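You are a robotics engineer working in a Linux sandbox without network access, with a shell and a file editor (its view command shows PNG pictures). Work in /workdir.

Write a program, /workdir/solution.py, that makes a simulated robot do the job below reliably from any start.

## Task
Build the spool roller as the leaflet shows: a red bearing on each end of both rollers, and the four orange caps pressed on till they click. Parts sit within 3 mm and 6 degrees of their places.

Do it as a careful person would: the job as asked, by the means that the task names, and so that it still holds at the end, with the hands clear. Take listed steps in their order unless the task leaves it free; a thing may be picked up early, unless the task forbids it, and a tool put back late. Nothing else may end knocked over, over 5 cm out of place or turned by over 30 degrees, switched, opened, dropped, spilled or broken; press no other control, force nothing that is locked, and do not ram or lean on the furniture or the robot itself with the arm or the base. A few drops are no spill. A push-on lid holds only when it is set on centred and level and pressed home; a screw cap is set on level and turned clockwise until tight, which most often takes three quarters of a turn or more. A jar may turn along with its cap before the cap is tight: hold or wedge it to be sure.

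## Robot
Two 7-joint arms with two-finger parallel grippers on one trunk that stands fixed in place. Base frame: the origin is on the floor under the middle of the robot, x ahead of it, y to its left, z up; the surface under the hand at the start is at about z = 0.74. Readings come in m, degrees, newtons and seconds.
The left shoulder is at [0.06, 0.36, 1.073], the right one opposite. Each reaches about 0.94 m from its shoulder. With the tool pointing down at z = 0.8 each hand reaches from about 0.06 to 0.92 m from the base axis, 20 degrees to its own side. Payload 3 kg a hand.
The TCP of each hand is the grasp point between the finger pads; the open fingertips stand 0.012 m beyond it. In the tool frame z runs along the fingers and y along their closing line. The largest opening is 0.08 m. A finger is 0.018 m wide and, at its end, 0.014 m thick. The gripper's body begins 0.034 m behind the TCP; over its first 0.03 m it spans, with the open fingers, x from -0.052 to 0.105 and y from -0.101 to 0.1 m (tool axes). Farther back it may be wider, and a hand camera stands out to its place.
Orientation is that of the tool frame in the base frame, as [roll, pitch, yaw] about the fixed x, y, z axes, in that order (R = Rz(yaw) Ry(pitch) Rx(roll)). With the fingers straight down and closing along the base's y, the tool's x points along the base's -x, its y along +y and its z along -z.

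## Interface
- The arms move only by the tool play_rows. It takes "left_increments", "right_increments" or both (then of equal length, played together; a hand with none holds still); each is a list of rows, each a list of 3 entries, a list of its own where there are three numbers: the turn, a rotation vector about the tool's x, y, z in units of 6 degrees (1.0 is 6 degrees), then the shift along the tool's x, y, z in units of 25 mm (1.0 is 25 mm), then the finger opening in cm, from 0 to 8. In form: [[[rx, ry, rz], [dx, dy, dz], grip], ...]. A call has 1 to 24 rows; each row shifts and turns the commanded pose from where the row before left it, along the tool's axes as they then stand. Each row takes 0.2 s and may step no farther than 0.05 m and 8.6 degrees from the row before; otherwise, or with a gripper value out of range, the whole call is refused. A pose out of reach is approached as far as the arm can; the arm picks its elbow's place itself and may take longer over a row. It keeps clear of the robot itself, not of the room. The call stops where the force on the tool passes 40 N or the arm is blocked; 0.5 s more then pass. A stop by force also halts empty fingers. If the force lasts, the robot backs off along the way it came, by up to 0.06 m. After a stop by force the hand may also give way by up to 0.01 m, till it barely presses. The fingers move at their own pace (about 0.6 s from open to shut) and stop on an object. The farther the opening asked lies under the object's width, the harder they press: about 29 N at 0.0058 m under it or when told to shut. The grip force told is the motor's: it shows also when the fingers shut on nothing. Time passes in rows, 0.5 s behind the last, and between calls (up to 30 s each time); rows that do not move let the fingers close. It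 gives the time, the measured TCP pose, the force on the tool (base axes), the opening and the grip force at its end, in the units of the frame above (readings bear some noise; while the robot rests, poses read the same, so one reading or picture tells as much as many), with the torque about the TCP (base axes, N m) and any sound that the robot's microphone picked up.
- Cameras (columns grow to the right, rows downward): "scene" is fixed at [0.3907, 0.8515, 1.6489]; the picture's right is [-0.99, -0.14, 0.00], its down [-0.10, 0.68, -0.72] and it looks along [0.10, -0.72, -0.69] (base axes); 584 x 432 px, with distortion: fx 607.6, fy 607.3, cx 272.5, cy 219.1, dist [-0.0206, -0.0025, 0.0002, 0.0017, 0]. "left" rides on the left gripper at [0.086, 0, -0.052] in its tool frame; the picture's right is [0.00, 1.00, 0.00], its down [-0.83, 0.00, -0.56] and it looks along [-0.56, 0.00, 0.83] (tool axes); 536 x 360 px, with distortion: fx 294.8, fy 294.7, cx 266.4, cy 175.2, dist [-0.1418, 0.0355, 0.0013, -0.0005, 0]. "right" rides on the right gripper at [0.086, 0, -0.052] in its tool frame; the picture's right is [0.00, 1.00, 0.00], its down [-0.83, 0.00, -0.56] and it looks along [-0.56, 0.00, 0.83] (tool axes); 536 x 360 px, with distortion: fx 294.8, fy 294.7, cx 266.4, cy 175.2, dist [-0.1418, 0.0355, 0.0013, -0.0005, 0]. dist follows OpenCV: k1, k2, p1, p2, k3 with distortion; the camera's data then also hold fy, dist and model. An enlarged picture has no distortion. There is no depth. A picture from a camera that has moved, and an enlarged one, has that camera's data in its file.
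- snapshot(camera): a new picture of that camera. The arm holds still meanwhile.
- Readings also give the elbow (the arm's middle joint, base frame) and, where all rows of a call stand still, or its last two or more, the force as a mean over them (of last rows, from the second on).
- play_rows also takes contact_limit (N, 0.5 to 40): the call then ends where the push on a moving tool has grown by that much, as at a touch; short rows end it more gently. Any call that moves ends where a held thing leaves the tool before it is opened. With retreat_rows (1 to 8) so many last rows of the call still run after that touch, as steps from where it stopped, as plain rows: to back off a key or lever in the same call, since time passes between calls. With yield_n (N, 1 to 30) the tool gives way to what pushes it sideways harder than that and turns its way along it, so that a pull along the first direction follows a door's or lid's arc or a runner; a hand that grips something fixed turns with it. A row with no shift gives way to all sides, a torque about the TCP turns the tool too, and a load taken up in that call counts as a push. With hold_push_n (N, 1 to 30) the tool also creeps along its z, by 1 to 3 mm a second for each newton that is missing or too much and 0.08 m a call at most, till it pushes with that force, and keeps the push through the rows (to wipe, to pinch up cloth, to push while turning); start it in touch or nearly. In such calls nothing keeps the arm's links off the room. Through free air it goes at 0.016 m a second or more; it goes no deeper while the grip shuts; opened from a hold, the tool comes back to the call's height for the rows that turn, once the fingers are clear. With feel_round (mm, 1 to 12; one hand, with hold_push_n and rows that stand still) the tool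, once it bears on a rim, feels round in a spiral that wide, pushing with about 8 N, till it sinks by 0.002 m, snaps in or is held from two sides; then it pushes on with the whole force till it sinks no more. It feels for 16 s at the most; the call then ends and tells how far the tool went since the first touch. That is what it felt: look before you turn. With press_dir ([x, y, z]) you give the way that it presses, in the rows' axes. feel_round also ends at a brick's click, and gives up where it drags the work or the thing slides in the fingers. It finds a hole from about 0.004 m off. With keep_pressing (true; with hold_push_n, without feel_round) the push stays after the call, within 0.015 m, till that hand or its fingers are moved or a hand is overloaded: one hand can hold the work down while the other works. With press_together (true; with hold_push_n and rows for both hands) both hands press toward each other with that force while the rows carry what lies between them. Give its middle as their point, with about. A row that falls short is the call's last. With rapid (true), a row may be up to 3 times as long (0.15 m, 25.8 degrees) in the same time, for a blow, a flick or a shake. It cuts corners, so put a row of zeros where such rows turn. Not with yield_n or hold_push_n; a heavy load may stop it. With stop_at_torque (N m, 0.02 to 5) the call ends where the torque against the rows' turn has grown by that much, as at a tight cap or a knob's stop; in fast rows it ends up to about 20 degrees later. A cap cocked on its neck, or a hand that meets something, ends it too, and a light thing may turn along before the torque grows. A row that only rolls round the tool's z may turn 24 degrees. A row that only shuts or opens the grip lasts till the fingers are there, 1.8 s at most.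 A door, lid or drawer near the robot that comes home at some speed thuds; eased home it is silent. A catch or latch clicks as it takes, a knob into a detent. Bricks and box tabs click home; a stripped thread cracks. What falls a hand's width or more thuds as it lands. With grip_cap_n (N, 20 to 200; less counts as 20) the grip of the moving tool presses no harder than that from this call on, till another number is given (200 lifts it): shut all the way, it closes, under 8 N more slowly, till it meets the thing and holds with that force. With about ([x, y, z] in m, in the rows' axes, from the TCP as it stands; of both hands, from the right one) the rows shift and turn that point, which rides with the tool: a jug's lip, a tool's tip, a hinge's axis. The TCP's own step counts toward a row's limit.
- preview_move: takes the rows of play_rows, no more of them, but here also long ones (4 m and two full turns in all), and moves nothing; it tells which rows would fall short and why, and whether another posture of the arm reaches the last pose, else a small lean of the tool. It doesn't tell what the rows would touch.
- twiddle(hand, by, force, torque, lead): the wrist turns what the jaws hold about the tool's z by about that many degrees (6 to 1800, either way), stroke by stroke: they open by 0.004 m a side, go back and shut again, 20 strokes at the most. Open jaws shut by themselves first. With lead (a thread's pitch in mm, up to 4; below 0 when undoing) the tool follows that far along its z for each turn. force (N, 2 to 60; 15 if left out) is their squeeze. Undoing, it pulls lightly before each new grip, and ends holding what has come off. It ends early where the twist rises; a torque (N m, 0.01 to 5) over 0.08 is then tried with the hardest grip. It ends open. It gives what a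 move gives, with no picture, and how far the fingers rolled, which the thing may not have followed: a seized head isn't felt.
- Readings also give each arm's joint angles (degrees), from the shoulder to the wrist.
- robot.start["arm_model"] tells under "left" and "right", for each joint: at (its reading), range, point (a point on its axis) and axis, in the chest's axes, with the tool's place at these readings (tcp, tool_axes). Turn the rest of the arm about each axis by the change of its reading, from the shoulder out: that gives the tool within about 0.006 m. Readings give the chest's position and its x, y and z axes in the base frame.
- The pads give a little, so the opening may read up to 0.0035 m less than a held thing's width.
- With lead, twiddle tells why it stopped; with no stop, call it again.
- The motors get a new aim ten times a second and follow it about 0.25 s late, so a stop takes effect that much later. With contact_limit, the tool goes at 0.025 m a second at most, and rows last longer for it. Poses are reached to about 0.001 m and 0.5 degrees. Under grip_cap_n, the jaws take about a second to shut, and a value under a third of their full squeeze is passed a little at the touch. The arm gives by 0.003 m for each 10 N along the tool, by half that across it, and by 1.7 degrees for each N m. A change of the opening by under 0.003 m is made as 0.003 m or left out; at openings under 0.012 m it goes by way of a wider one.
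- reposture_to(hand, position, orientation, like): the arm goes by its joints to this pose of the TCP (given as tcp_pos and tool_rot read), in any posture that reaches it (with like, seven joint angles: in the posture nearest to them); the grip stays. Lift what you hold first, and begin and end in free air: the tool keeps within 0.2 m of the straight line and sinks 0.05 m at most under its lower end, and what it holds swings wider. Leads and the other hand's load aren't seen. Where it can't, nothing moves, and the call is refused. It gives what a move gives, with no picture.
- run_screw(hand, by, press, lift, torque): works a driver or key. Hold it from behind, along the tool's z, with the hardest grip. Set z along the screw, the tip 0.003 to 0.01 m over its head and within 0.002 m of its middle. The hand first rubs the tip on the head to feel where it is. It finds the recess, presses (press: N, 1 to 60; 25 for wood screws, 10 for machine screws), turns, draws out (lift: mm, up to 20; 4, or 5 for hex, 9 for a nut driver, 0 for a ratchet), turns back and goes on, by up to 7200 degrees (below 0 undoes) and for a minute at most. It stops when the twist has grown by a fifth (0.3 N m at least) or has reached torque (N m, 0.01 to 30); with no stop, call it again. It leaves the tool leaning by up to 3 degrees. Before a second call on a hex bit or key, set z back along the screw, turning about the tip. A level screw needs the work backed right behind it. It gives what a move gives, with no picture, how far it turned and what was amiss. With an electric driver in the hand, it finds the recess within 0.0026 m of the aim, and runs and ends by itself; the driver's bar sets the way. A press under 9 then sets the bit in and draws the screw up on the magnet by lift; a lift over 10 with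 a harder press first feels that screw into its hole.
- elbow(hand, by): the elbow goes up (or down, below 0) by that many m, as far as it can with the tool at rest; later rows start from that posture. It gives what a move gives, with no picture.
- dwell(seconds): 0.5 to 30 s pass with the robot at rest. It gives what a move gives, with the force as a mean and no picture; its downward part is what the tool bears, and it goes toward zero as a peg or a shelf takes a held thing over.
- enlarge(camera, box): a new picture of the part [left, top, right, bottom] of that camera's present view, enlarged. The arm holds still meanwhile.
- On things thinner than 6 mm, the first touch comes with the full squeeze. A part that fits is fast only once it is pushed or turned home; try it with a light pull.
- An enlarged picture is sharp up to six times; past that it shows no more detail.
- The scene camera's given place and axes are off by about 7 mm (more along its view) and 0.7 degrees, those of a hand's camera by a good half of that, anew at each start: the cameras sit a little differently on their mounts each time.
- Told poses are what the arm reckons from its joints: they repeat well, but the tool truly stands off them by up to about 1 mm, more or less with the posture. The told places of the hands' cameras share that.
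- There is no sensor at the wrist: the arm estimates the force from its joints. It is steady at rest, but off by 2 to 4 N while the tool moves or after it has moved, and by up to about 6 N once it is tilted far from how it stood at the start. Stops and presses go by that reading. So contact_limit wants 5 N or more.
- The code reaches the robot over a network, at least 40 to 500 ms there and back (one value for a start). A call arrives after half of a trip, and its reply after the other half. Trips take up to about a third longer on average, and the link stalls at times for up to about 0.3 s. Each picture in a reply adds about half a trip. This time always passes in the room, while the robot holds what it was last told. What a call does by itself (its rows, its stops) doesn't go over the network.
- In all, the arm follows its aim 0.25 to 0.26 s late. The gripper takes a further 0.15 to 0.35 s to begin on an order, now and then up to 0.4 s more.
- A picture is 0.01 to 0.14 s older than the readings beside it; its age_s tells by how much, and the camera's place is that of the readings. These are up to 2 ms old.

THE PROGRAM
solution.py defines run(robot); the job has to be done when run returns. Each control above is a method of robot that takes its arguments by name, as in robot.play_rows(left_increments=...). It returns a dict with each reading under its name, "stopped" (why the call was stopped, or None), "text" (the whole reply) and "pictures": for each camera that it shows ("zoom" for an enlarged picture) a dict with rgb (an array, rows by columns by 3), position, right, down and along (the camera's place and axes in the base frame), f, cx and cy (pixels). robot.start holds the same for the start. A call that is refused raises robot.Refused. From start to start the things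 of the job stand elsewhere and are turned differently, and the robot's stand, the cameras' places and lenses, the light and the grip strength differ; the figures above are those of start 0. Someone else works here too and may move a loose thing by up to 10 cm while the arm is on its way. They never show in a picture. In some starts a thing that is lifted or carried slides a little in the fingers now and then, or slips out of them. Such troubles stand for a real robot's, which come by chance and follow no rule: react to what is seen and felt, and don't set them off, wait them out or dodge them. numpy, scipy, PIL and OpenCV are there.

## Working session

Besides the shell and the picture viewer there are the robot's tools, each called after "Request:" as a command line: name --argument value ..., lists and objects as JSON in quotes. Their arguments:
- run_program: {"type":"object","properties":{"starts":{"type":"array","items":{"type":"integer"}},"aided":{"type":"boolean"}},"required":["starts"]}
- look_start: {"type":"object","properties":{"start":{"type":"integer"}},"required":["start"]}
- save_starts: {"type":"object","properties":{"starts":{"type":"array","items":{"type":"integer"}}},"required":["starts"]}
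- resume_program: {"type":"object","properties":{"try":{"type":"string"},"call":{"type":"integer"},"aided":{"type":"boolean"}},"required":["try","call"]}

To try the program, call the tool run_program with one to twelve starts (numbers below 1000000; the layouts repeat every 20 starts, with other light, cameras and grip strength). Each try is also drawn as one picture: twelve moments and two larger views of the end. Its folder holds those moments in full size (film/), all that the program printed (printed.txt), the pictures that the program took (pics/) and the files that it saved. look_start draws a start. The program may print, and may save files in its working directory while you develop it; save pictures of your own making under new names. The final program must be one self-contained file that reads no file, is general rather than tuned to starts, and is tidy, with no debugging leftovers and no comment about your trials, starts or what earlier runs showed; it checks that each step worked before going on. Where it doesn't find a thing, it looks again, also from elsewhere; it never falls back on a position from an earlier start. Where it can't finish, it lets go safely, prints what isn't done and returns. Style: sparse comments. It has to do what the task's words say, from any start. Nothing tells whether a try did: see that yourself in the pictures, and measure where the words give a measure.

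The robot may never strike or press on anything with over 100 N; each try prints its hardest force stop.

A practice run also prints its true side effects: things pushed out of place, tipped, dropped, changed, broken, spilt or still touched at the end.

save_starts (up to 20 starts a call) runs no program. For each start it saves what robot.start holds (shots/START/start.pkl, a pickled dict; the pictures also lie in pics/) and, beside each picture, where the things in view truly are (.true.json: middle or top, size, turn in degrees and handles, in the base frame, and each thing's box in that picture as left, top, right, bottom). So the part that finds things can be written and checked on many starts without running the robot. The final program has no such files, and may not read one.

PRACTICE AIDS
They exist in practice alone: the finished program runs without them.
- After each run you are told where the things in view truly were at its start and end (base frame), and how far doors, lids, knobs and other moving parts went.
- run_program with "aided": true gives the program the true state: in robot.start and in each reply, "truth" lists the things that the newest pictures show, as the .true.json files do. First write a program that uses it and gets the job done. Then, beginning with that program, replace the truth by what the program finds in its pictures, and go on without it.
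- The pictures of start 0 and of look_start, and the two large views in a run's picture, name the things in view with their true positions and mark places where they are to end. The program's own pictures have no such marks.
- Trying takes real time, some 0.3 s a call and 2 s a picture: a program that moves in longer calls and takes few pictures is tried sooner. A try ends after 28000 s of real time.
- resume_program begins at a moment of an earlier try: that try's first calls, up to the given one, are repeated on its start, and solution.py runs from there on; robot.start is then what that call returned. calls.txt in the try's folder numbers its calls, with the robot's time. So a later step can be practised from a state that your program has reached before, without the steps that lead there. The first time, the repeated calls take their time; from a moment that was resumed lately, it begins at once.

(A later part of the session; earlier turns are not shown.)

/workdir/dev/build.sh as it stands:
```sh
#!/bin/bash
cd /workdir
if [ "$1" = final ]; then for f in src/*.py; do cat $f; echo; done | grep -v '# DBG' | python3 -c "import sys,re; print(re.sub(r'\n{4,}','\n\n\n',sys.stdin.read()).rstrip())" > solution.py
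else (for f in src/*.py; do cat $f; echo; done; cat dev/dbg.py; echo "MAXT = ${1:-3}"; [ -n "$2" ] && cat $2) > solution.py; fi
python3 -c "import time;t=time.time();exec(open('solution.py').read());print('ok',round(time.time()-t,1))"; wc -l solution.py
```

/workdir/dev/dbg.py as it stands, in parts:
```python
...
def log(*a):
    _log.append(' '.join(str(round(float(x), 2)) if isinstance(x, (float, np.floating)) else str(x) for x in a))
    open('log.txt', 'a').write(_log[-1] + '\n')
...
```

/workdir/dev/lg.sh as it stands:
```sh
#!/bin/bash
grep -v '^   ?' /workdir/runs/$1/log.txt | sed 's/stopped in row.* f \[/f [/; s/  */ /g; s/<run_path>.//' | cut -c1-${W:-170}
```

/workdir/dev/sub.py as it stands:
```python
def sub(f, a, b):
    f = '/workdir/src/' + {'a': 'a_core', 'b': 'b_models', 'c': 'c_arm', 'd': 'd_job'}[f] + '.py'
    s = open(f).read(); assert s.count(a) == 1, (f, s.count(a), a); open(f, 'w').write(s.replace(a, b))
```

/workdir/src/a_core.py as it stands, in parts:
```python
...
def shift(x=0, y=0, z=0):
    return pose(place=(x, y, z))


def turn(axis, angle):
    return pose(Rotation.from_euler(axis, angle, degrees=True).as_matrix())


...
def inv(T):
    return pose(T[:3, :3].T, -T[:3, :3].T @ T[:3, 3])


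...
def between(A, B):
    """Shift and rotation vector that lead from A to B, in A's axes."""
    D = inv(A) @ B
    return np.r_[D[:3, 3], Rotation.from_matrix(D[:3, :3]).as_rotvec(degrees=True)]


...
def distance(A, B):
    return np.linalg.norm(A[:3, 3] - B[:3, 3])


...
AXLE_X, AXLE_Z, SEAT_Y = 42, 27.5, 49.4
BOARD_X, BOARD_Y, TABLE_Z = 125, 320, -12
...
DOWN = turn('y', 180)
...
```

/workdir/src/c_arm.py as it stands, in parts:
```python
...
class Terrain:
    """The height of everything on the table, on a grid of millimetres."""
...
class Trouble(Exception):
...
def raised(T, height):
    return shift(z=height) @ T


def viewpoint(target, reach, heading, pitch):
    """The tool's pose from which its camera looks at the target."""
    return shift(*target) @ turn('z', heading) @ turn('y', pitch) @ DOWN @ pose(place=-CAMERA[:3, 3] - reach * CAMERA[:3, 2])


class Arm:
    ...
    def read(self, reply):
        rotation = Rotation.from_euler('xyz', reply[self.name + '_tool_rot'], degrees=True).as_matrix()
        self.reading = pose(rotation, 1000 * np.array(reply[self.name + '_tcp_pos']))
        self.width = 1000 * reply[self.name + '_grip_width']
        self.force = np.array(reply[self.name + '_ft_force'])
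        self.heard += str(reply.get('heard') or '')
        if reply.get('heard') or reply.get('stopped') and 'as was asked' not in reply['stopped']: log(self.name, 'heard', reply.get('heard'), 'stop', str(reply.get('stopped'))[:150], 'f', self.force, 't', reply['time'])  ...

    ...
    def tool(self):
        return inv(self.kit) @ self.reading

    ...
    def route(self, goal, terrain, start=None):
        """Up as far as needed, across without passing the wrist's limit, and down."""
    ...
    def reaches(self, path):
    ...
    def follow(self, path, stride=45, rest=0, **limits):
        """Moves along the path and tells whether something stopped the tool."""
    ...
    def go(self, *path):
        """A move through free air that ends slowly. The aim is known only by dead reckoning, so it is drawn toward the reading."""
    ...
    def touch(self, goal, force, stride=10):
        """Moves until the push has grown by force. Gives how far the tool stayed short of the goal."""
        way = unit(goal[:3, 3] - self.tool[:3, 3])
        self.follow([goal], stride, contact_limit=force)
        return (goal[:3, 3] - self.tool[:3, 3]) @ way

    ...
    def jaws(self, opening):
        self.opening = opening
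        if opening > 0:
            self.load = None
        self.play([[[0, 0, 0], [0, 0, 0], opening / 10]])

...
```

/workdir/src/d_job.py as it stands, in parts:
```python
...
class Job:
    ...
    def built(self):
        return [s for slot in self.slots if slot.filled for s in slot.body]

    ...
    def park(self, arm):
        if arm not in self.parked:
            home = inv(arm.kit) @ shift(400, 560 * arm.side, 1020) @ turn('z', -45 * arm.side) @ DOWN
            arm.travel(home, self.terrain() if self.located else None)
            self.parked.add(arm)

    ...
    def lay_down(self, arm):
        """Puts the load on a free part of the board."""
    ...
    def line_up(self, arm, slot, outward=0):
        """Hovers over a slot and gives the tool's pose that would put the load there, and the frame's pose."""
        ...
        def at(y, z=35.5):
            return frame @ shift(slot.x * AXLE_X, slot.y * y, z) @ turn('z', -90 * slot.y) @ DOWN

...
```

```bash
cd /workdir; W=150 dev/lg.sh 017_start2 | grep -n -B8 -A14 "TROUBLE"; ls runs/017_start2/*.pkl | sed -n 40,56p; cat dev/show.py
```

```text
126-right press 1.72 [-0.7 -3.7 2.3] snap
127-right offset cap [-0.48 0.27 -0.24 -1.03 0.57 0.44] 0.98
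128-=== filled cap -1 -1
129-plan right cap [-147.07 -305.94 0.66] cost 11.1 10.3 lean 3 twist -77
130-right recheck [-0.18 0.23 0.33 2.8 0.22 1.14] 0.94 0.96
131- truth [-0.1 1.2 -0.5]
132-right at grasp [-0.28 0.24 0.62 -0.07 -0.11 -0.12]
133-right grip cap w 0.0 for 24.8
134:TROUBLE Trouble: the right hand missed a cap
135-right sees cap [-142.57 -394.28 -5.7 ] tilt 0.0 [0.2 0.5 0.1]
136-plan right cap [-142.57 -394.28 -5.7 ] cost 1.4 1.0 lean 0 twist 59
137-right recheck [ 0.41 0.08 -0.4 0.72 -0.71 -0.08] 0.99 0.8
138- truth [0.2 0. 0.1]
139-right at grasp [ 0.01 0.28 0.14 0. -0. -0.16]
140-right grip cap w 47.6 for 48
141-right in hand [ 0.67 0.69 -0.56 0.06 -0.04 0.32] 0.95
142-left grip cap w 47.3 for 48
143-left frame [ 0.64 -0.02 -0.29 -0.04] 0.91
144-left in hand [ 0.77 0.22 -0. -0.12 -0.28 -0.44] 0.8
145-left offset bearing [ 0.12 -0.08 0.12 -0.26 -0. 0.08] 0.9
146-left cap short 6.08 [-0.71 0.17 -6.05 -0.12 0.16 -0.07]
147-left heard None stop f [1.6 1. 1.2] t 425.0
148-left felt 1.85 [ 0.06 -1.03 -1.85 -0.42 -0.04 -0.87]
runs/017_start2/v040_recheck.pkl
runs/017_start2/v041_hand.pkl
runs/017_start2/v042_frame.pkl
runs/017_start2/v043_hand.pkl
runs/017_start2/v044_offset.pkl
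runs/017_start2/v045_offset.pkl
runs/017_start2/v046_recheck.pkl
runs/017_start2/v047_survey.pkl
runs/017_start2/v048_survey.pkl
runs/017_start2/v049_recheck.pkl
runs/017_start2/v050_hand.pkl
runs/017_start2/v051_frame.pkl
runs/017_start2/v052_hand.pkl
runs/017_start2/v053_offset.pkl
runs/017_start2/v054_offset.pkl
runs/017_start2/v055_frame.pkl
runs/017_start2/v056_offset.pkl
# show.py cols scale files...   draws saved views with their fitted outline
from off import *
def loadv(path):
    vs, m, T = pickle.load(open(path, 'rb')); out = []; arm = FakeArm()
    for d in vs:
        arm.__dict__.update({k: d[k] for k in ('reading', 'width', 'kit', 'mount', 'gains', 'side')})
        out.append(View(arm, cv2.imdecode(d['rgb'], 1), d['f'], d['centre']))
    return out, m and globals()[m], T
if __name__ == '__main__':
    ims = []; k = float(sys.argv[2])
    for f in sys.argv[3:]:
        vs, M, T = loadv(f)
        for v in vs:
            im = (255 * (v.rgb / 255) ** float(os.environ.get('G', 0.8))).astype(np.uint8)
            if M: overlay(v, moved(T, M.solids(v, T)), moved(T, M.covers), img=im)
            cv2.putText(im, '/'.join(f.split('/')[-2:])[:-4], (3, 12), 0, 0.45, (255, 255, 0))
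            ims.append(cv2.resize(im, None, fx=k, fy=k, interpolation=cv2.INTER_AREA))
            if os.environ.get('MASK'): ims.append(cv2.resize((255 * v.image(M or globals()[os.environ['MASK']])).astype(np.uint8), None, fx=k, fy=k, interpolation=cv2.INTER_AREA))
    sheet(ims, int(sys.argv[1]))
```

```bash
cd /workdir; python3 dev/show.py 2 1 runs/017_start2/v046_recheck.pkl runs/017_start2/v049_recheck.pkl; grep -A1 -i "truly" runs/017_start2/*.txt | head -5 | cut -c1-300; ls runs/017_start2 | grep -v pkl
```

```text
calls.txt
film
film.png
log.txt
pics
printed.txt
solution.py
```

View /workdir/pics/m.png

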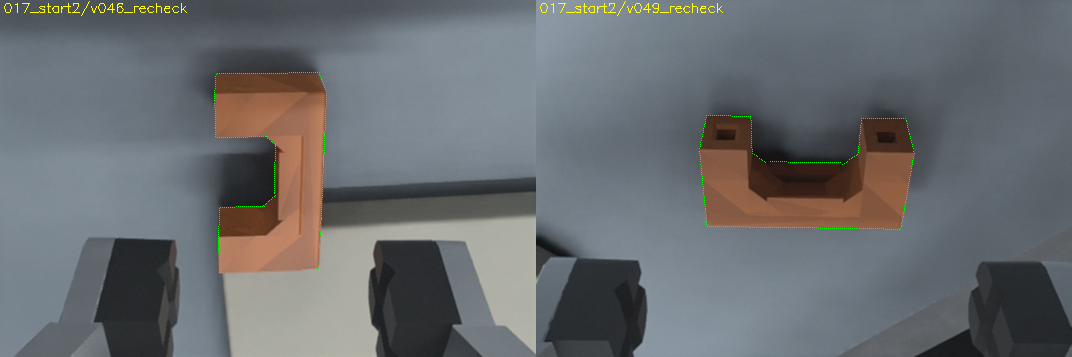

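```bash
cd /workdir/dev; python3 - <<'E'
from sub import sub
sub('c', """        self.aim = self.home = self.reading

""", """        self.aim = self.home = self.reading
        self.posture = self.joints

""")
sub('c', """        self.force = np.array(reply[self.name + '_ft_force'])
""", """        self.joints = list(reply[self.name + '_joint angles'])
        self.force = np.array(reply[self.name + '_ft_force'])  # DBG
""")
sub('c', """    @property
    def points(self):
""", """    @property
    def flipped(self):
        \"\"\"A wrist that has turned over, as it may close to the trunk, soon runs into its limits.\"\"\"
        return abs(self.joints[4]) > 120

    @property
    def points(self):
""")
sub('c', """        reply = self.robot.play_rows(**{self.name + '_increments': rows}, **limits)
        self.read(reply)
        if reply['stopped']:
""", """        return self.take_in(self.robot.play_rows(**{self.name + '_increments': rows}, **limits))

    def take_in(self, reply):
        self.read(reply)
        if reply['stopped']:
""")
sub('c', """    def travel(self, goal, terrain):
        self.go(*self.route(goal, terrain))

""", """    def reposture(self, goal):
        T = self.aim = self.kit @ goal
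        log(self.name, 'reposture from', self.tool[:3, 3], self.joints)  # DBG
        angles = Rotation.from_matrix(T[:3, :3]).as_euler('xyz', degrees=True)
        try:
            self.take_in(self.robot.reposture_to(hand=self.name, position=(T[:3, 3] / 1000).tolist(),
                                                 orientation=angles.tolist(), like=self.posture))
        except self.robot.Refused:
            self.aim = self.reading
            raise Trouble(f'the {self.name} arm cannot change its posture')

""")
sub('c', """    def grip(self, model, place, width):
""", """    def put_down(self, goal):
        self.touch(goal, 6)
        self.jaws(min(80, self.width + 12))
        self.go(raised(self.tool, 35))

    def grip(self, model, place, width):
""")
sub('d', """            arm.travel(home, self.terrain() if self.located else None)
            self.parked.add(arm)

    def use(self, arm):
        self.park(self.arms[-arm.side])
        self.parked.discard(arm)

    def visit(self, arm, target, reach, heading, pitch):
        self.use(arm)
        arm.travel(viewpoint(target, reach, heading, pitch), self.terrain() if self.located else None)
""", """            if arm.follow(arm.route(home, self.terrain()), rest=2):
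                raise Trouble(f'the {arm.name} arm was stopped on its way')
            if arm.flipped or distance(arm.tool, home) > 5:
                arm.reposture(home)
            self.parked.add(arm)

    def unflip(self):
        for arm in self.arms.values():
            if arm.flipped:
                self.park(arm)

    def travel(self, arm, goal):
        self.park(self.arms[-arm.side])
        self.unflip()
        self.parked.discard(arm)
        arm.go(*arm.route(goal, self.terrain()))

    def visit(self, arm, target, reach, heading, pitch):
        self.travel(arm, viewpoint(target, reach, heading, pitch))
""")
sub('d', """        return Terrain(self.built() + [s for part in self.loose if part is not without for s in part.body])
""", """        if self.located:
            return Terrain(self.built() + [s for part in self.loose if part is not without for s in part.body])
""")
sub('d', """        options = []
        for part in parts:
""", """        self.unflip()
        options = []
        for part in parts:
""")
sub('d', """        self.use(arm)
        arm.opening = grasp.opening
        arm.travel(part.place @ grasp.tool @ shift(z=-45), self.terrain())
""", """        arm.opening = grasp.opening
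        self.travel(arm, part.place @ grasp.tool @ shift(z=-45))
""")
sub('d', """        load, terrain = arm.load, self.terrain()
""", """        self.park(self.arms[-arm.side])
        self.unflip()
        self.parked.discard(arm)
        self.stale.add(arm.side)
        load, terrain = arm.load, self.terrain()
""")
sub('d', """                arm.touch(raised(tool, -1), 6)
                break
        else:
            arm.touch(raised(arm.tool, -arm.tool[2, 3]), 6)
        self.stale.add(arm.side)
        arm.jaws(min(80, arm.width + 12))
        arm.go(raised(arm.tool, 35))
""", """                return arm.put_down(raised(tool, -1))
        arm.put_down(raised(arm.tool, TABLE_Z - arm.tool[2, 3]))
""")
sub('d', """            if giver.reaches(giver.route(offer, terrain)) and taker.reaches(taker.route(take @ shift(z=-45), terrain) + [take]):
                break
        else:
            raise Trouble('there is no place to pass a cap')
        giver.travel(offer, terrain)
        self.parked.discard(taker)
        taker.opening = 60
        away = shift(y=70 * taker.side) @ take @ shift(z=-45)
        taker.go(*taker.route(away, terrain), take @ shift(z=-35))
""", """            away = shift(y=70 * taker.side) @ take @ shift(z=-45)
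            giving, taking = giver.route(offer, terrain), taker.route(away, terrain) + [take @ shift(z=-35)]
            if giver.reaches(giving):
                giver.go(*giving)
                if taker.reaches(taking + [take]):
                    break
        else:
            raise Trouble('there is no place to pass a cap')
        log('pass at', x, y, giver.joints)  # DBG
        self.parked.discard(taker)
        taker.go(*taking)
""")
sub('d', """        taker, terrain = self.arms[-giver.side], self.terrain()
""", """        taker, terrain = self.arms[-giver.side], self.terrain()
        taker.opening = 60
""")
sub('d', """        giver.go(back, shift(y=60 * giver.side, z=20) @ back)
        self.park(giver)
""", """        giver.follow([back, shift(y=60 * giver.side, z=60) @ back])
        self.park(giver)
""")
sub('d', """        arm.travel(raised(goal(np.eye(4)), 45), self.terrain())
""", """        self.travel(arm, raised(goal(np.eye(4)), 45))
""")
sub('d', """        self.use(arm)
        arm.travel(shift(slot.x * AXLE_X, slot.y * 55, 90) @ turn('z', -90 * arm.side) @ DOWN, self.terrain())
""", """        self.travel(arm, shift(slot.x * AXLE_X, slot.y * 55, 90) @ turn('z', -90 * arm.side) @ DOWN)
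""")
sub('d', """        goal, frame = self.line_up(arm, slot, 15.5)
        arm.go(raised(goal, 22))
        short = arm.touch(raised(goal, 0.2), 6)
        log(arm.name, 'bearing short', short, between(goal, arm.tool))  # DBG
        if short > 2.5:
            arm.go(raised(goal, 30))
            raise Trouble('the bearing does not go into its trough')
""", """        for _ in range(3):
            goal, frame = self.line_up(arm, slot, 15.5)
            arm.go(raised(goal, 22))
            short = arm.touch(raised(goal, 0.2), 7)
            log(arm.name, 'bearing short', short, between(goal, arm.tool))  # DBG
            if short <= 2.5:
                break
            arm.go(raised(goal, 30))
        else:
            raise Trouble('the bearing does not go into its trough')
""")
sub('d', """                arm.travel(at(86, 60), self.terrain())
""", """                self.travel(arm, at(86, 60))
""")
sub('d', """            if arm.load:
                self.use(arm)
                self.lay_down(arm)
""", """            if arm.load:
                self.lay_down(arm)
""")
sub('d', """        for arm in self.arms.values():
            self.park(arm)
        for arm in self.arms.values():
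            arm.opening = 0 if arm.load else 80
            arm.travel(inv(arm.kit) @ arm.home, None)
""", """        for arm in self.arms.values():
            if arm.load:
                arm.put_down(raised(arm.tool, TABLE_Z - arm.tool[2, 3]))
            self.park(arm)
        for arm in self.arms.values():
            arm.opening = 80
            arm.go(*arm.route(inv(arm.kit) @ arm.home, None))
""")
E
grep -n "self.use\|\.travel(" ../src/*.py; cd ..; dev/build.sh 4
```

```text
../src/d_job.py:115:        self.travel(arm, viewpoint(target, reach, heading, pitch))
../src/d_job.py:274:        self.travel(arm, part.place @ grasp.tool @ shift(z=-45))
../src/d_job.py:388:        self.travel(arm, raised(goal(np.eye(4)), 45))
../src/d_job.py:397:        self.travel(arm, shift(slot.x * AXLE_X, slot.y * 55, 90) @ turn('z', -90 * arm.side) @ DOWN)
../src/d_job.py:448:                self.travel(arm, at(86, 60))
ok 0.7
1406 solution.py
```

Request:
run_program --starts '[100,103,107,108,109,110,111,112,113,115,116,117]' --aided true

```text
start 100: the program ran to its end; ended at 619 s after 375 calls; force stops 0; side effects: none; picture: runs/020_start100/film.png
truly, at the start (base frame, m): white roller middle [0.66, 0.125, 0.771], turned -178.0 degrees; white roller middle [0.66, -0.285, 0.771], turned -178.0 degrees; red ball bearing middle [0.585, 0.07, 0.765], turned -180.0 degrees; red ball bearing middle [0.585, 0.15, 0.765], turned -180.0 degrees; red ball bearing middle [0.585, -0.23, 0.765], turned -180.0 degrees; red ball bearing middle [0.585, -0.31, 0.765], turned -180.0 degrees; orange bearing cap middle [0.452, 0.064, 0.757], turned -158.0 degrees; orange bearing cap middle [0.489, 0.222, 0.758], turned 58.0 degrees; orange bearing cap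 middle [0.537, -0.241, 0.758], turned 161.0 degrees; orange bearing cap middle [0.486, -0.316, 0.758], turned -37.0 degrees; black roller frame middle [0.58, -0.08, 0.769], turned -90.0 degrees; spool roller kit board middle [0.58, -0.08, 0.753], turned -90.0 degrees; blue cloth middle [0.764, 0.365, 0.763], its own corners [[0.687, 0.389, 0.741], [0.694, 0.276, 0.747], [0.841, 0.399, 0.741], [0.748, 0.427, 0.758]], 21% lying open
truly, at the end (base frame, m): white roller middle [0.538, -0.078, 0.78], turned -180.0 degrees; white roller middle [0.622, -0.079, 0.78], turned -180.0 degrees; red ball bearing middle [0.622, -0.03, 0.78], turned -14.0 degrees; red ball bearing middle [0.538, -0.03, 0.78], turned -2.0 degrees; red ball bearing middle [0.538, -0.128, 0.78], turned -1.0 degrees; red ball bearing middle [0.622, -0.129, 0.78], turned -6.0 degrees; orange bearing cap middle [0.538, -0.129, 0.787], turned 90.0 degrees; orange bearing cap middle [0.622, -0.129, 0.787], turned 90.0 degrees; orange bearing cap middle [0.622, -0.03, 0.787], turned -90.0 degrees; orange bearing cap middle [0.538, -0.03, 0.787], turned -90.0 degrees; black roller frame middle [0.58, -0.079, 0.769], turned -90.0 degrees; spool roller kit board middle [0.58, -0.08, 0.753], turned -90.0 degrees; blue cloth middle [0.764, 0.365, 0.763], its own corners [[0.687, 0.389, 0.741], [0.694, 0.276, 0.747], [0.841, 0.399, 0.741], [0.748, 0.427, 0.758]], 21% lying open
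Starting a step over: a cap slipped out of the left hand.
The spool roller is built.

start 103: the program ran to its end; ended at 562 s after 350 calls; force stops 1, the hardest at 40 N; side effects: none; picture: runs/020_start103/film.png
truly, at the start (base frame, m): white roller middle [0.51, 0.125, 0.771], turned -177.0 degrees; white roller middle [0.51, -0.285, 0.771], turned -177.0 degrees; red ball bearing middle [0.435, 0.07, 0.765], turned -179.0 degrees; red ball bearing middle [0.435, 0.15, 0.765], turned -179.0 degrees; red ball bearing middle [0.435, -0.23, 0.765], turned -179.0 degrees; red ball bearing middle [0.435, -0.31, 0.765], turned -179.0 degrees; orange bearing cap middle [0.309, 0.083, 0.758], turned 171.0 degrees; orange bearing cap middle [0.435, 0.181, 0.758], turned 82.0 degrees; orange bearing cap middle [0.28, -0.239, 0.752], turned 142.0 degrees; orange bearing cap middle [0.324, -0.314, 0.758], turned 121.0 degrees; leaflet middle [0.722, 0.007, 0.873], turned -82.0 degrees; black roller frame middle [0.43, -0.08, 0.769], turned -90.0 degrees; spool roller kit board middle [0.43, -0.08, 0.753], turned -90.0 degrees; blue cloth middle [0.614, 0.365, 0.763], its own corners [[0.537, 0.388, 0.741], [0.544, 0.276, 0.747], [0.691, 0.399, 0.741], [0.598, 0.426, 0.758]], 21% lying open
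truly, at the end (base frame, m): white roller middle [0.388, -0.081, 0.78], turned -180.0 degrees; white roller middle [0.472, -0.079, 0.78], turned -180.0 degrees; red ball bearing middle [0.388, -0.031, 0.78], turned 178.0 degrees; red ball bearing middle [0.472, -0.129, 0.78], turned -177.0 degrees; red ball bearing middle [0.389, -0.13, 0.78], turned 8.0 degrees; orange bearing cap middle [0.473, -0.129, 0.787], turned 90.0 degrees; orange bearing cap middle [0.389, -0.13, 0.787], turned 90.0 degrees; orange bearing cap middle [0.28, -0.239, 0.752], turned 142.0 degrees; orange bearing cap middle [0.472, -0.031, 0.787], turned -90.0 degrees; leaflet middle [0.722, 0.007, 0.873], turned -82.0 degrees; black roller frame middle [0.43, -0.08, 0.769], turned -90.0 degrees; spool roller kit board middle [0.43, -0.08, 0.753], turned -90.0 degrees; blue cloth middle [0.614, 0.365, 0.763], its own corners [[0.537, 0.388, 0.741], [0.544, 0.276, 0.747], [0.691, 0.399, 0.741], [0.598, 0.426, 0.758]], 21% lying open
Starting a step over: no cap can be grasped.
Starting a step over: no cap can be grasped.
Starting a step over: no cap can be grasped.
Starting a step over: no cap can be grasped.
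Starting a step over: no cap can be grasped.
Giving up: too many.
Not done: cap

start 107: the program ran to its end; ended at 468 s after 333 calls; force stops 0; side effects: none; picture: runs/020_start107/film.png
truly, at the start (base frame, m): white roller middle [0.56, 0.075, 0.771], turned -179.0 degrees; white roller middle [0.56, -0.335, 0.771], turned -179.0 degrees; red ball bearing middle [0.485, 0.02, 0.765], turned 179.0 degrees; red ball bearing middle [0.485, 0.1, 0.765], turned 179.0 degrees; red ball bearing middle [0.485, -0.28, 0.765], turned 179.0 degrees; red ball bearing middle [0.485, -0.36, 0.765], turned 179.0 degrees; orange bearing cap middle [0.387, 0.019, 0.758], turned -164.0 degrees; orange bearing cap middle [0.318, 0.188, 0.746], turned 174.0 degrees; orange bearing cap middle [0.422, -0.294, 0.758], turned -52.0 degrees; orange bearing cap middle [0.441, -0.393, 0.758], turned 107.0 degrees; black roller frame middle [0.48, -0.13, 0.769], turned -90.0 degrees; spool roller kit board middle [0.48, -0.13, 0.753], turned -90.0 degrees; leaflet middle [0.766, -0.18, 0.873], turned -80.0 degrees
truly, at the end (base frame, m): white roller middle [0.438, -0.129, 0.78], turned 180.0 degrees; white roller middle [0.522, -0.129, 0.78], turned 180.0 degrees; red ball bearing middle [0.522, -0.081, 0.78], turned -3.0 degrees; red ball bearing middle [0.438, -0.081, 0.78], turned -5.0 degrees; red ball bearing middle [0.522, -0.18, 0.78], turned -3.0 degrees; red ball bearing middle [0.438, -0.179, 0.78], turned -171.0 degrees; orange bearing cap middle [0.522, -0.18, 0.787], turned 90.0 degrees; orange bearing cap middle [0.438, -0.179, 0.787], turned 90.0 degrees; orange bearing cap middle [0.438, -0.081, 0.787], turned -90.0 degrees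; orange bearing cap middle [0.522, -0.081, 0.787], turned -90.0 degrees; black roller frame middle [0.48, -0.13, 0.769], turned -90.0 degrees; spool roller kit board middle [0.48, -0.13, 0.753], turned -90.0 degrees; leaflet middle [0.766, -0.18, 0.873], turned -80.0 degrees
Starting a step over: the hands met before the cap was reached.
The spool roller is built.

start 108: the program ran to its end; ended at 495 s after 297 calls; force stops 1, the hardest at 40 N; side effects: none; picture: runs/020_start108/film.png
truly, at the start (base frame, m): white roller middle [0.56, 0.225, 0.771], turned -178.0 degrees; white roller middle [0.56, -0.185, 0.771], turned -178.0 degrees; red ball bearing middle [0.485, 0.17, 0.765], turned -179.0 degrees; red ball bearing middle [0.485, 0.25, 0.765], turned -179.0 degrees; red ball bearing middle [0.485, -0.13, 0.765], turned -179.0 degrees; red ball bearing middle [0.485, -0.21, 0.765], turned -179.0 degrees; orange bearing cap middle [0.524, 0.138, 0.758], turned 107.0 degrees; orange bearing cap middle [0.437, 0.307, 0.758], turned 136.0 degrees; orange bearing cap middle [0.41, -0.13, 0.764], turned -90.0 degrees; orange bearing cap middle [0.34, -0.222, 0.754], turned 180.0 degrees; blue cloth middle [0.664, 0.465, 0.763], its own corners [[0.587, 0.489, 0.741], [0.594, 0.376, 0.747], [0.741, 0.499, 0.741], [0.648, 0.527, 0.758]], 21% lying open; black roller frame middle [0.48, 0.02, 0.769], turned -90.0 degrees; leaflet middle [0.766, 0.144, 0.873], turned -96.0 degrees; spool roller kit board middle [0.48, 0.02, 0.753], turned -90.0 degrees
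truly, at the end (base frame, m): white roller middle [0.438, 0.02, 0.78], turned -180.0 degrees; white roller middle [0.522, 0.021, 0.78], turned -180.0 degrees; red ball bearing middle [0.437, 0.069, 0.78], turned -178.0 degrees; red ball bearing middle [0.522, 0.069, 0.78], turned -22.0 degrees; red ball bearing middle [0.438, -0.03, 0.78], turned -122.0 degrees; orange bearing cap middle [0.522, 0.069, 0.787], turned -90.0 degrees; orange bearing cap middle [0.438, -0.03, 0.787], turned 90.0 degrees; orange bearing cap middle [0.522, -0.029, 0.787], turned -90.0 degrees; orange bearing cap middle [0.438, 0.069, 0.787], turned -89.0 degrees; blue cloth middle [0.664, 0.465, 0.763], its own corners [[0.587, 0.489, 0.741], [0.594, 0.376, 0.747], [0.741, 0.499, 0.741], [0.648, 0.527, 0.758]], 21% lying open; black roller frame middle [0.48, 0.02, 0.769], turned -90.0 degrees; leaflet middle [0.766, 0.144, 0.873], turned -96.0 degrees; spool roller kit board middle [0.48, 0.02, 0.753], turned -90.0 degrees
The spool roller is built.

start 109: the program ran to its end; ended at 290 s after 160 calls; force stops 0; side effects: none; picture: runs/020_start109/film.png
truly, at the start (base frame, m): white roller middle [0.56, 0.175, 0.771], turned -179.0 degrees; white roller middle [0.56, -0.235, 0.771], turned -179.0 degrees; red ball bearing middle [0.485, 0.12, 0.765], turned 179.0 degrees; red ball bearing middle [0.485, 0.2, 0.765], turned 179.0 degrees; red ball bearing middle [0.485, -0.18, 0.765], turned 179.0 degrees; red ball bearing middle [0.485, -0.26, 0.765], turned 179.0 degrees; orange bearing cap middle [0.367, 0.09, 0.758], turned -119.0 degrees; orange bearing cap middle [0.511, 0.294, 0.757], turned 90.0 degrees; orange bearing cap middle [0.381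, -0.183, 0.758], turned -48.0 degrees; orange bearing cap middle [0.496, -0.287, 0.758], turned 91.0 degrees; black roller frame middle [0.48, -0.03, 0.769], turned -90.0 degrees; leaflet middle [0.767, 0.04, 0.873], turned -97.0 degrees; spool roller kit board middle [0.48, -0.03, 0.753], turned -90.0 degrees; blue cloth middle [0.664, 0.415, 0.763], its own corners [[0.587, 0.438, 0.741], [0.594, 0.326, 0.747], [0.741, 0.449, 0.741], [0.648, 0.476, 0.758]], 21% lying open
truly, at the end (base frame, m): white roller middle [0.56, 0.175, 0.771], turned -179.0 degrees; white roller middle [0.56, -0.235, 0.771], turned -179.0 degrees; red ball bearing middle [0.485, 0.12, 0.765], turned 179.0 degrees; red ball bearing middle [0.485, 0.2, 0.765], turned 179.0 degrees; red ball bearing middle [0.485, -0.18, 0.765], turned 179.0 degrees; red ball bearing middle [0.485, -0.26, 0.765], turned 179.0 degrees; orange bearing cap middle [0.367, 0.09, 0.758], turned -119.0 degrees; orange bearing cap middle [0.511, 0.294, 0.757], turned 90.0 degrees; orange bearing cap middle [0.381, -0.183, 0.758], turned -48.0 degrees; orange bearing cap middle [0.496, -0.287, 0.758], turned 91.0 degrees; black roller frame middle [0.48, -0.03, 0.769], turned -90.0 degrees; leaflet middle [0.767, 0.04, 0.873], turned -97.0 degrees; spool roller kit board middle [0.48, -0.03, 0.753], turned -90.0 degrees; blue cloth middle [0.664, 0.415, 0.763], its own corners [[0.587, 0.438, 0.741], [0.594, 0.326, 0.747], [0.741, 0.449, 0.741], [0.648, 0.476, 0.758]], 21% lying open
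Starting a step over: a roller is no longer where it was.
Starting a step over: a roller is no longer where it was.
Starting a step over: a roller is no longer where it was.
Starting a step over: a roller is no longer where it was.
Starting a step over: a roller is no longer where it was.
Giving up: too many.
Not done: roller, roller, bearing, bearing, bearing, bearing, cap, cap, cap, cap

start 110: the program ran to its end; ended at 402 s after 271 calls; force stops 0; side effects: none; picture: runs/020_start110/film.png
truly, at the start (base frame, m): white roller middle [0.66, 0.125, 0.771], turned -178.0 degrees; white roller middle [0.66, -0.285, 0.771], turned -178.0 degrees; red ball bearing middle [0.585, 0.07, 0.765], turned 180.0 degrees; red ball bearing middle [0.585, 0.15, 0.765], turned 180.0 degrees; red ball bearing middle [0.585, -0.23, 0.765], turned 180.0 degrees; red ball bearing middle [0.585, -0.31, 0.765], turned 180.0 degrees; orange bearing cap middle [0.508, 0.036, 0.758], turned -88.0 degrees; orange bearing cap middle [0.484, 0.17, 0.758], turned 1.0 degrees; orange bearing cap middle [0.51, -0.23, 0.764], turned -90.0 degrees; orange bearing cap middle [0.51, -0.358, 0.758], turned -146.0 degrees; black roller frame middle [0.58, -0.08, 0.769], turned -90.0 degrees; spool roller kit board middle [0.58, -0.08, 0.753], turned -90.0 degrees; blue cloth middle [0.764, 0.365, 0.763], its own corners [[0.687, 0.389, 0.741], [0.694, 0.276, 0.747], [0.841, 0.399, 0.741], [0.748, 0.427, 0.758]], 21% lying open; leaflet middle [0.855, -0.023, 0.873], turned -88.0 degrees
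truly, at the end (base frame, m): white roller middle [0.538, -0.079, 0.78], turned -180.0 degrees; white roller middle [0.622, -0.079, 0.78], turned -180.0 degrees; red ball bearing middle [0.622, -0.031, 0.78], turned -73.0 degrees; red ball bearing middle [0.538, -0.031, 0.78], turned -155.0 degrees; red ball bearing middle [0.538, -0.129, 0.78], turned 175.0 degrees; red ball bearing middle [0.622, -0.129, 0.78], turned -174.0 degrees; orange bearing cap middle [0.538, -0.129, 0.787], turned 90.0 degrees; orange bearing cap middle [0.622, -0.031, 0.787], turned 90.0 degrees; orange bearing cap middle [0.622, -0.129, 0.787], turned -90.0 degrees; orange bearing cap middle [0.538, -0.031, 0.787], turned -90.0 degrees; black roller frame middle [0.58, -0.08, 0.769], turned -90.0 degrees; spool roller kit board middle [0.58, -0.08, 0.753], turned -90.0 degrees; blue cloth middle [0.764, 0.365, 0.763], its own corners [[0.687, 0.389, 0.741], [0.694, 0.276, 0.747], [0.841, 0.399, 0.741], [0.748, 0.427, 0.758]], 21% lying open; leaflet middle [0.855, -0.023, 0.873], turned -88.0 degrees
The spool roller is built.

start 111: the program ran to its end; ended at 455 s after 308 calls; force stops 0; side effects: none; picture: runs/020_start111/film.png
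truly, at the start (base frame, m): white roller middle [0.56, 0.275, 0.771], turned -177.0 degrees; white roller middle [0.56, -0.135, 0.771], turned -177.0 degrees; red ball bearing middle [0.485, 0.22, 0.765], turned -179.0 degrees; red ball bearing middle [0.485, 0.3, 0.765], turned -179.0 degrees; red ball bearing middle [0.485, -0.08, 0.765], turned -179.0 degrees; red ball bearing middle [0.485, -0.16, 0.765], turned -179.0 degrees; orange bearing cap middle [0.386, 0.205, 0.758], turned -5.0 degrees; orange bearing cap middle [0.394, 0.364, 0.758], turned 1.0 degrees; orange bearing cap middle [0.334, -0.084, 0.746], turned 169.0 degrees; orange bearing cap middle [0.39, -0.193, 0.758], turned 20.0 degrees; black roller frame middle [0.48, 0.07, 0.769], turned -90.0 degrees; spool roller kit board middle [0.48, 0.07, 0.753], turned -90.0 degrees; leaflet middle [0.761, 0.162, 0.873], turned -101.0 degrees; blue cloth middle [0.664, 0.515, 0.763], its own corners [[0.587, 0.539, 0.741], [0.594, 0.426, 0.747], [0.741, 0.549, 0.741], [0.648, 0.577, 0.758]], 21% lying open
truly, at the end (base frame, m): white roller middle [0.438, 0.07, 0.78], turned -180.0 degrees; white roller middle [0.522, 0.071, 0.78], turned -180.0 degrees; red ball bearing middle [0.522, 0.119, 0.78], turned -37.0 degrees; red ball bearing middle [0.438, 0.119, 0.78], turned -177.0 degrees; red ball bearing middle [0.522, 0.021, 0.78], turned -174.0 degrees; red ball bearing middle [0.438, 0.02, 0.78], turned -177.0 degrees; orange bearing cap middle [0.522, 0.02, 0.787], turned 90.0 degrees; orange bearing cap middle [0.438, 0.02, 0.787], turned 90.0 degrees; orange bearing cap middle [0.437, 0.119, 0.787], turned -89.0 degrees; orange bearing cap middle [0.521, 0.119, 0.787], turned -90.0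 degrees; black roller frame middle [0.48, 0.07, 0.769], turned -90.0 degrees; spool roller kit board middle [0.48, 0.07, 0.753], turned -90.0 degrees; leaflet middle [0.761, 0.162, 0.873], turned -101.0 degrees; blue cloth middle [0.664, 0.515, 0.763], its own corners [[0.587, 0.539, 0.741], [0.594, 0.426, 0.747], [0.741, 0.549, 0.741], [0.648, 0.577, 0.758]], 21% lying open
The spool roller is built.

start 112: the program ran to its end; ended at 494 s after 295 calls; force stops 1, the hardest at 40 N; side effects: none; picture: runs/020_start112/film.png
truly, at the start (base frame, m): white roller middle [0.66, 0.125, 0.771], turned -179.0 degrees; white roller middle [0.66, -0.285, 0.771], turned -179.0 degrees; red ball bearing middle [0.585, 0.07, 0.765], turned 179.0 degrees; red ball bearing middle [0.585, 0.15, 0.765], turned 179.0 degrees; red ball bearing middle [0.585, -0.23, 0.765], turned 179.0 degrees; red ball bearing middle [0.585, -0.31, 0.765], turned 179.0 degrees; orange bearing cap middle [0.513, 0.035, 0.758], turned -92.0 degrees; orange bearing cap middle [0.618, 0.243, 0.758], turned 90.0 degrees; orange bearing cap middle [0.51, -0.23, 0.764], turned -90.0 degrees; orange bearing cap middle [0.463, -0.335, 0.758], turned 0.0 degrees; black roller frame middle [0.58, -0.08, 0.769], turned -90.0 degrees; spool roller kit board middle [0.58, -0.08, 0.753], turned -90.0 degrees; blue cloth middle [0.764, 0.365, 0.763], its own corners [[0.687, 0.389, 0.741], [0.694, 0.276, 0.747], [0.841, 0.399, 0.741], [0.748, 0.427, 0.758]], 21% lying open
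truly, at the end (base frame, m): white roller middle [0.538, -0.079, 0.78], turned 180.0 degrees; white roller middle [0.622, -0.079, 0.78], turned 180.0 degrees; red ball bearing middle [0.622, -0.031, 0.78], turned -5.0 degrees; red ball bearing middle [0.538, -0.031, 0.78], turned -5.0 degrees; red ball bearing middle [0.622, -0.129, 0.78], turned -153.0 degrees; red ball bearing middle [0.538, -0.129, 0.78], turned -173.0 degrees; orange bearing cap middle [0.538, -0.129, 0.787], turned 90.0 degrees; orange bearing cap middle [0.538, -0.031, 0.787], turned 90.0 degrees; orange bearing cap middle [0.622, -0.13, 0.787], turned -90.0 degrees; orange bearing cap middle [0.622, -0.031, 0.787], turned -90.0 degrees; black roller frame middle [0.58, -0.08, 0.769], turned -90.0 degrees; spool roller kit board middle [0.58, -0.08, 0.753], turned -90.0 degrees; blue cloth middle [0.764, 0.365, 0.763], its own corners [[0.687, 0.389, 0.741], [0.694, 0.276, 0.747], [0.841, 0.399, 0.741], [0.748, 0.427, 0.758]], 21% lying open
The spool roller is built.

start 113: the program ran to its end; ended at 502 s after 335 calls; force stops 0; side effects: none; picture: runs/020_start113/film.png
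truly, at the start (base frame, m): white roller middle [0.61, 0.275, 0.771], turned -179.0 degrees; white roller middle [0.61, -0.135, 0.771], turned -179.0 degrees; red ball bearing middle [0.535, 0.22, 0.765], turned 179.0 degrees; red ball bearing middle [0.535, 0.3, 0.765], turned 179.0 degrees; red ball bearing middle [0.535, -0.08, 0.765], turned 179.0 degrees; red ball bearing middle [0.535, -0.16, 0.765], turned 179.0 degrees; orange bearing cap middle [0.489, 0.198, 0.758], turned 143.0 degrees; orange bearing cap middle [0.397, 0.373, 0.755], turned -179.0 degrees; orange bearing cap middle [0.476, -0.09, 0.758], turned 109.0 degrees; orange bearing cap middle [0.446, -0.188, 0.758], turned -161.0 degrees; blue cloth middle [0.714, 0.515, 0.763], its own corners [[0.637, 0.538, 0.741], [0.644, 0.426, 0.747], [0.791, 0.549, 0.741], [0.698, 0.576, 0.758]], 21% lying open; leaflet middle [0.832, 0.054, 0.873], turned -89.0 degrees; black roller frame middle [0.53, 0.07, 0.769], turned -90.0 degrees; spool roller kit board middle [0.53, 0.07, 0.753], turned -90.0 degrees
truly, at the end (base frame, m): white roller middle [0.488, 0.069, 0.78], turned -180.0 degrees; white roller middle [0.572, 0.071, 0.78], turned -180.0 degrees; red ball bearing middle [0.488, 0.119, 0.78], turned 176.0 degrees; red ball bearing middle [0.572, 0.119, 0.78], turned -177.0 degrees; red ball bearing middle [0.488, 0.02, 0.78], turned 3.0 degrees; red ball bearing middle [0.572, 0.021, 0.78], turned -171.0 degrees; orange bearing cap middle [0.572, 0.021, 0.787], turned 90.0 degrees; orange bearing cap middle [0.488, 0.02, 0.787], turned 90.0 degrees; orange bearing cap middle [0.488, 0.119, 0.787], turned -90.0 degrees; orange bearing cap middle [0.572, 0.119, 0.787], turned -90.0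 degrees; blue cloth middle [0.714, 0.515, 0.763], its own corners [[0.637, 0.538, 0.741], [0.644, 0.426, 0.747], [0.791, 0.549, 0.741], [0.698, 0.576, 0.758]], 21% lying open; leaflet middle [0.832, 0.054, 0.873], turned -89.0 degrees; black roller frame middle [0.53, 0.07, 0.769], turned -90.0 degrees; spool roller kit board middle [0.53, 0.07, 0.753], turned -90.0 degrees
The spool roller is built.

start 115: the program ran to its end; ended at 495 s after 298 calls; force stops 0; side effects: none; picture: runs/020_start115/film.png
truly, at the start (base frame, m): white roller middle [0.51, 0.175, 0.771], turned -177.0 degrees; white roller middle [0.51, -0.235, 0.771], turned -177.0 degrees; red ball bearing middle [0.435, 0.12, 0.765], turned -180.0 degrees; red ball bearing middle [0.435, 0.2, 0.765], turned -180.0 degrees; red ball bearing middle [0.435, -0.18, 0.765], turned -180.0 degrees; red ball bearing middle [0.435, -0.26, 0.765], turned -180.0 degrees; orange bearing cap middle [0.379, 0.102, 0.758], turned 84.0 degrees; orange bearing cap middle [0.351, 0.234, 0.758], turned -60.0 degrees; orange bearing cap middle [0.316, -0.182, 0.758], turned 180.0 degrees; orange bearing cap middle [0.367, -0.242, 0.758], turned 95.0 degrees; leaflet middle [0.7, 0.041, 0.873], turned -82.0 degrees; blue cloth middle [0.614, 0.415, 0.763], its own corners [[0.537, 0.438, 0.741], [0.544, 0.326, 0.747], [0.691, 0.449, 0.741], [0.598, 0.476, 0.758]], 21% lying open; black roller frame middle [0.43, -0.03, 0.769], turned -90.0 degrees; spool roller kit board middle [0.43, -0.03, 0.753], turned -90.0 degrees
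truly, at the end (base frame, m): white roller middle [0.388, -0.031, 0.78], turned -180.0 degrees; white roller middle [0.472, -0.029, 0.78], turned -180.0 degrees; red ball bearing middle [0.388, 0.019, 0.78], turned 4.0 degrees; red ball bearing middle [0.472, -0.08, 0.78], turned -170.0 degrees; red ball bearing middle [0.388, -0.08, 0.78], turned 3.0 degrees; orange bearing cap middle [0.388, -0.08, 0.787], turned 90.0 degrees; orange bearing cap middle [0.472, -0.079, 0.787], turned 90.0 degrees; orange bearing cap middle [0.388, 0.019, 0.787], turned -90.0 degrees; orange bearing cap middle [0.472, 0.019, 0.787], turned -89.0 degrees; leaflet middle [0.7, 0.041, 0.873], turned -82.0 degrees; blue cloth middle [0.614, 0.415, 0.763], its own corners [[0.537, 0.438, 0.741], [0.544, 0.326, 0.747], [0.691, 0.449, 0.741], [0.598, 0.476, 0.758]], 21% lying open; black roller frame middle [0.43, -0.03, 0.769], turned -90.0 degrees; spool roller kit board middle [0.43, -0.03, 0.753], turned -90.0 degrees
The spool roller is built.

start 116: the program ran to its end; ended at 553 s after 338 calls; force stops 0; side effects: none; picture: runs/020_start116/film.png
truly, at the start (base frame, m): white roller middle [0.61, 0.125, 0.771], turned -179.0 degrees; white roller middle [0.61, -0.285, 0.771], turned -179.0 degrees; red ball bearing middle [0.535, 0.07, 0.765], turned 179.0 degrees; red ball bearing middle [0.535, 0.15, 0.765], turned 179.0 degrees; red ball bearing middle [0.535, -0.23, 0.765], turned 179.0 degrees; red ball bearing middle [0.535, -0.31, 0.765], turned 179.0 degrees; orange bearing cap middle [0.387, -0.03, 0.752], turned -168.0 degrees; orange bearing cap middle [0.431, 0.278, 0.746], turned 90.0 degrees; orange bearing cap middle [0.386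, -0.232, 0.746], turned 16.0 degrees; orange bearing cap middle [0.417, -0.321, 0.758], turned 167.0 degrees; blue cloth middle [0.714, 0.365, 0.763], its own corners [[0.637, 0.389, 0.741], [0.644, 0.276, 0.747], [0.791, 0.399, 0.741], [0.698, 0.427, 0.758]], 21% lying open; black roller frame middle [0.53, -0.08, 0.769], turned -90.0 degrees; spool roller kit board middle [0.53, -0.08, 0.753], turned -90.0 degrees; leaflet middle [0.827, -0.192, 0.873], turned -105.0 degrees
truly, at the end (base frame, m): white roller middle [0.488, -0.08, 0.78], turned -180.0 degrees; white roller middle [0.572, -0.079, 0.78], turned -180.0 degrees; red ball bearing middle [0.572, -0.031, 0.78], turned -127.0 degrees; red ball bearing middle [0.488, -0.031, 0.78], turned -155.0 degrees; red ball bearing middle [0.572, -0.129, 0.78], turned -4.0 degrees; red ball bearing middle [0.488, -0.13, 0.78], turned -3.0 degrees; orange bearing cap middle [0.488, -0.13, 0.787], turned -90.0 degrees; orange bearing cap middle [0.572, -0.129, 0.787], turned -90.0 degrees; orange bearing cap middle [0.572, -0.031, 0.787], turned -90.0 degrees; orange bearing cap middle [0.488, -0.031, 0.787], turned -90.0 degrees; blue cloth middle [0.714, 0.365, 0.763], its own corners [[0.637, 0.389, 0.741], [0.644, 0.276, 0.747], [0.791, 0.399, 0.741], [0.698, 0.427, 0.758]], 21% lying open; black roller frame middle [0.53, -0.08, 0.769], turned -90.0 degrees; spool roller kit board middle [0.53, -0.08, 0.753], turned -90.0 degrees; leaflet middle [0.827, -0.192, 0.873], turned -105.0 degrees
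Starting a step over: the left hand missed a cap.
The spool roller is built.

start 117: the program ran to its end; ended at 534 s after 347 calls; force stops 0; side effects: none; picture: runs/020_start117/film.png
truly, at the start (base frame, m): white roller middle [0.56, 0.175, 0.771], turned -177.0 degrees; white roller middle [0.56, -0.235, 0.771], turned -177.0 degrees; red ball bearing middle [0.485, 0.12, 0.765], turned -180.0 degrees; red ball bearing middle [0.485, 0.2, 0.765], turned -180.0 degrees; red ball bearing middle [0.485, -0.18, 0.765], turned -180.0 degrees; red ball bearing middle [0.485, -0.26, 0.765], turned -180.0 degrees; orange bearing cap middle [0.438, 0.146, 0.758], turned 36.0 degrees; orange bearing cap middle [0.401, 0.247, 0.758], turned -21.0 degrees; orange bearing cap middle [0.384, -0.193, 0.758], turned 6.0 degrees; orange bearing cap middle [0.441, -0.237, 0.758], turned 25.0 degrees; black roller frame middle [0.48, -0.03, 0.769], turned -90.0 degrees; spool roller kit board middle [0.48, -0.03, 0.753], turned -90.0 degrees; blue cloth middle [0.664, 0.415, 0.763], its own corners [[0.587, 0.439, 0.741], [0.594, 0.326, 0.747], [0.741, 0.449, 0.741], [0.648, 0.477, 0.758]], 21% lying open; leaflet middle [0.743, -0.016, 0.873], turned -93.0 degrees
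truly, at the end (base frame, m): white roller middle [0.438, -0.029, 0.78], turned 180.0 degrees; white roller middle [0.521, -0.029, 0.78], turned 180.0 degrees; red ball bearing middle [0.438, 0.019, 0.78], turned -6.0 degrees; red ball bearing middle [0.521, 0.019, 0.78], turned -11.0 degrees; red ball bearing middle [0.521, -0.079, 0.78], turned -10.0 degrees; red ball bearing middle [0.438, -0.079, 0.78], turned -4.0 degrees; orange bearing cap middle [0.438, -0.079, 0.787], turned 90.0 degrees; orange bearing cap middle [0.522, -0.079, 0.787], turned 90.0 degrees; orange bearing cap middle [0.438, 0.019, 0.787], turned -90.0 degrees; orange bearing cap middle [0.522, 0.019, 0.787], turned -90.0 degrees; black roller frame middle [0.48, -0.03, 0.769], turned -90.0 degrees; spool roller kit board middle [0.48, -0.03, 0.753], turned -90.0 degrees; blue cloth middle [0.664, 0.415, 0.763], its own corners [[0.587, 0.439, 0.741], [0.594, 0.326, 0.747], [0.741, 0.449, 0.741], [0.648, 0.477, 0.758]], 21% lying open; leaflet middle [0.743, -0.016, 0.873], turned -93.0 degrees
Starting a step over: the left hand missed a cap.
The spool roller is built.
```

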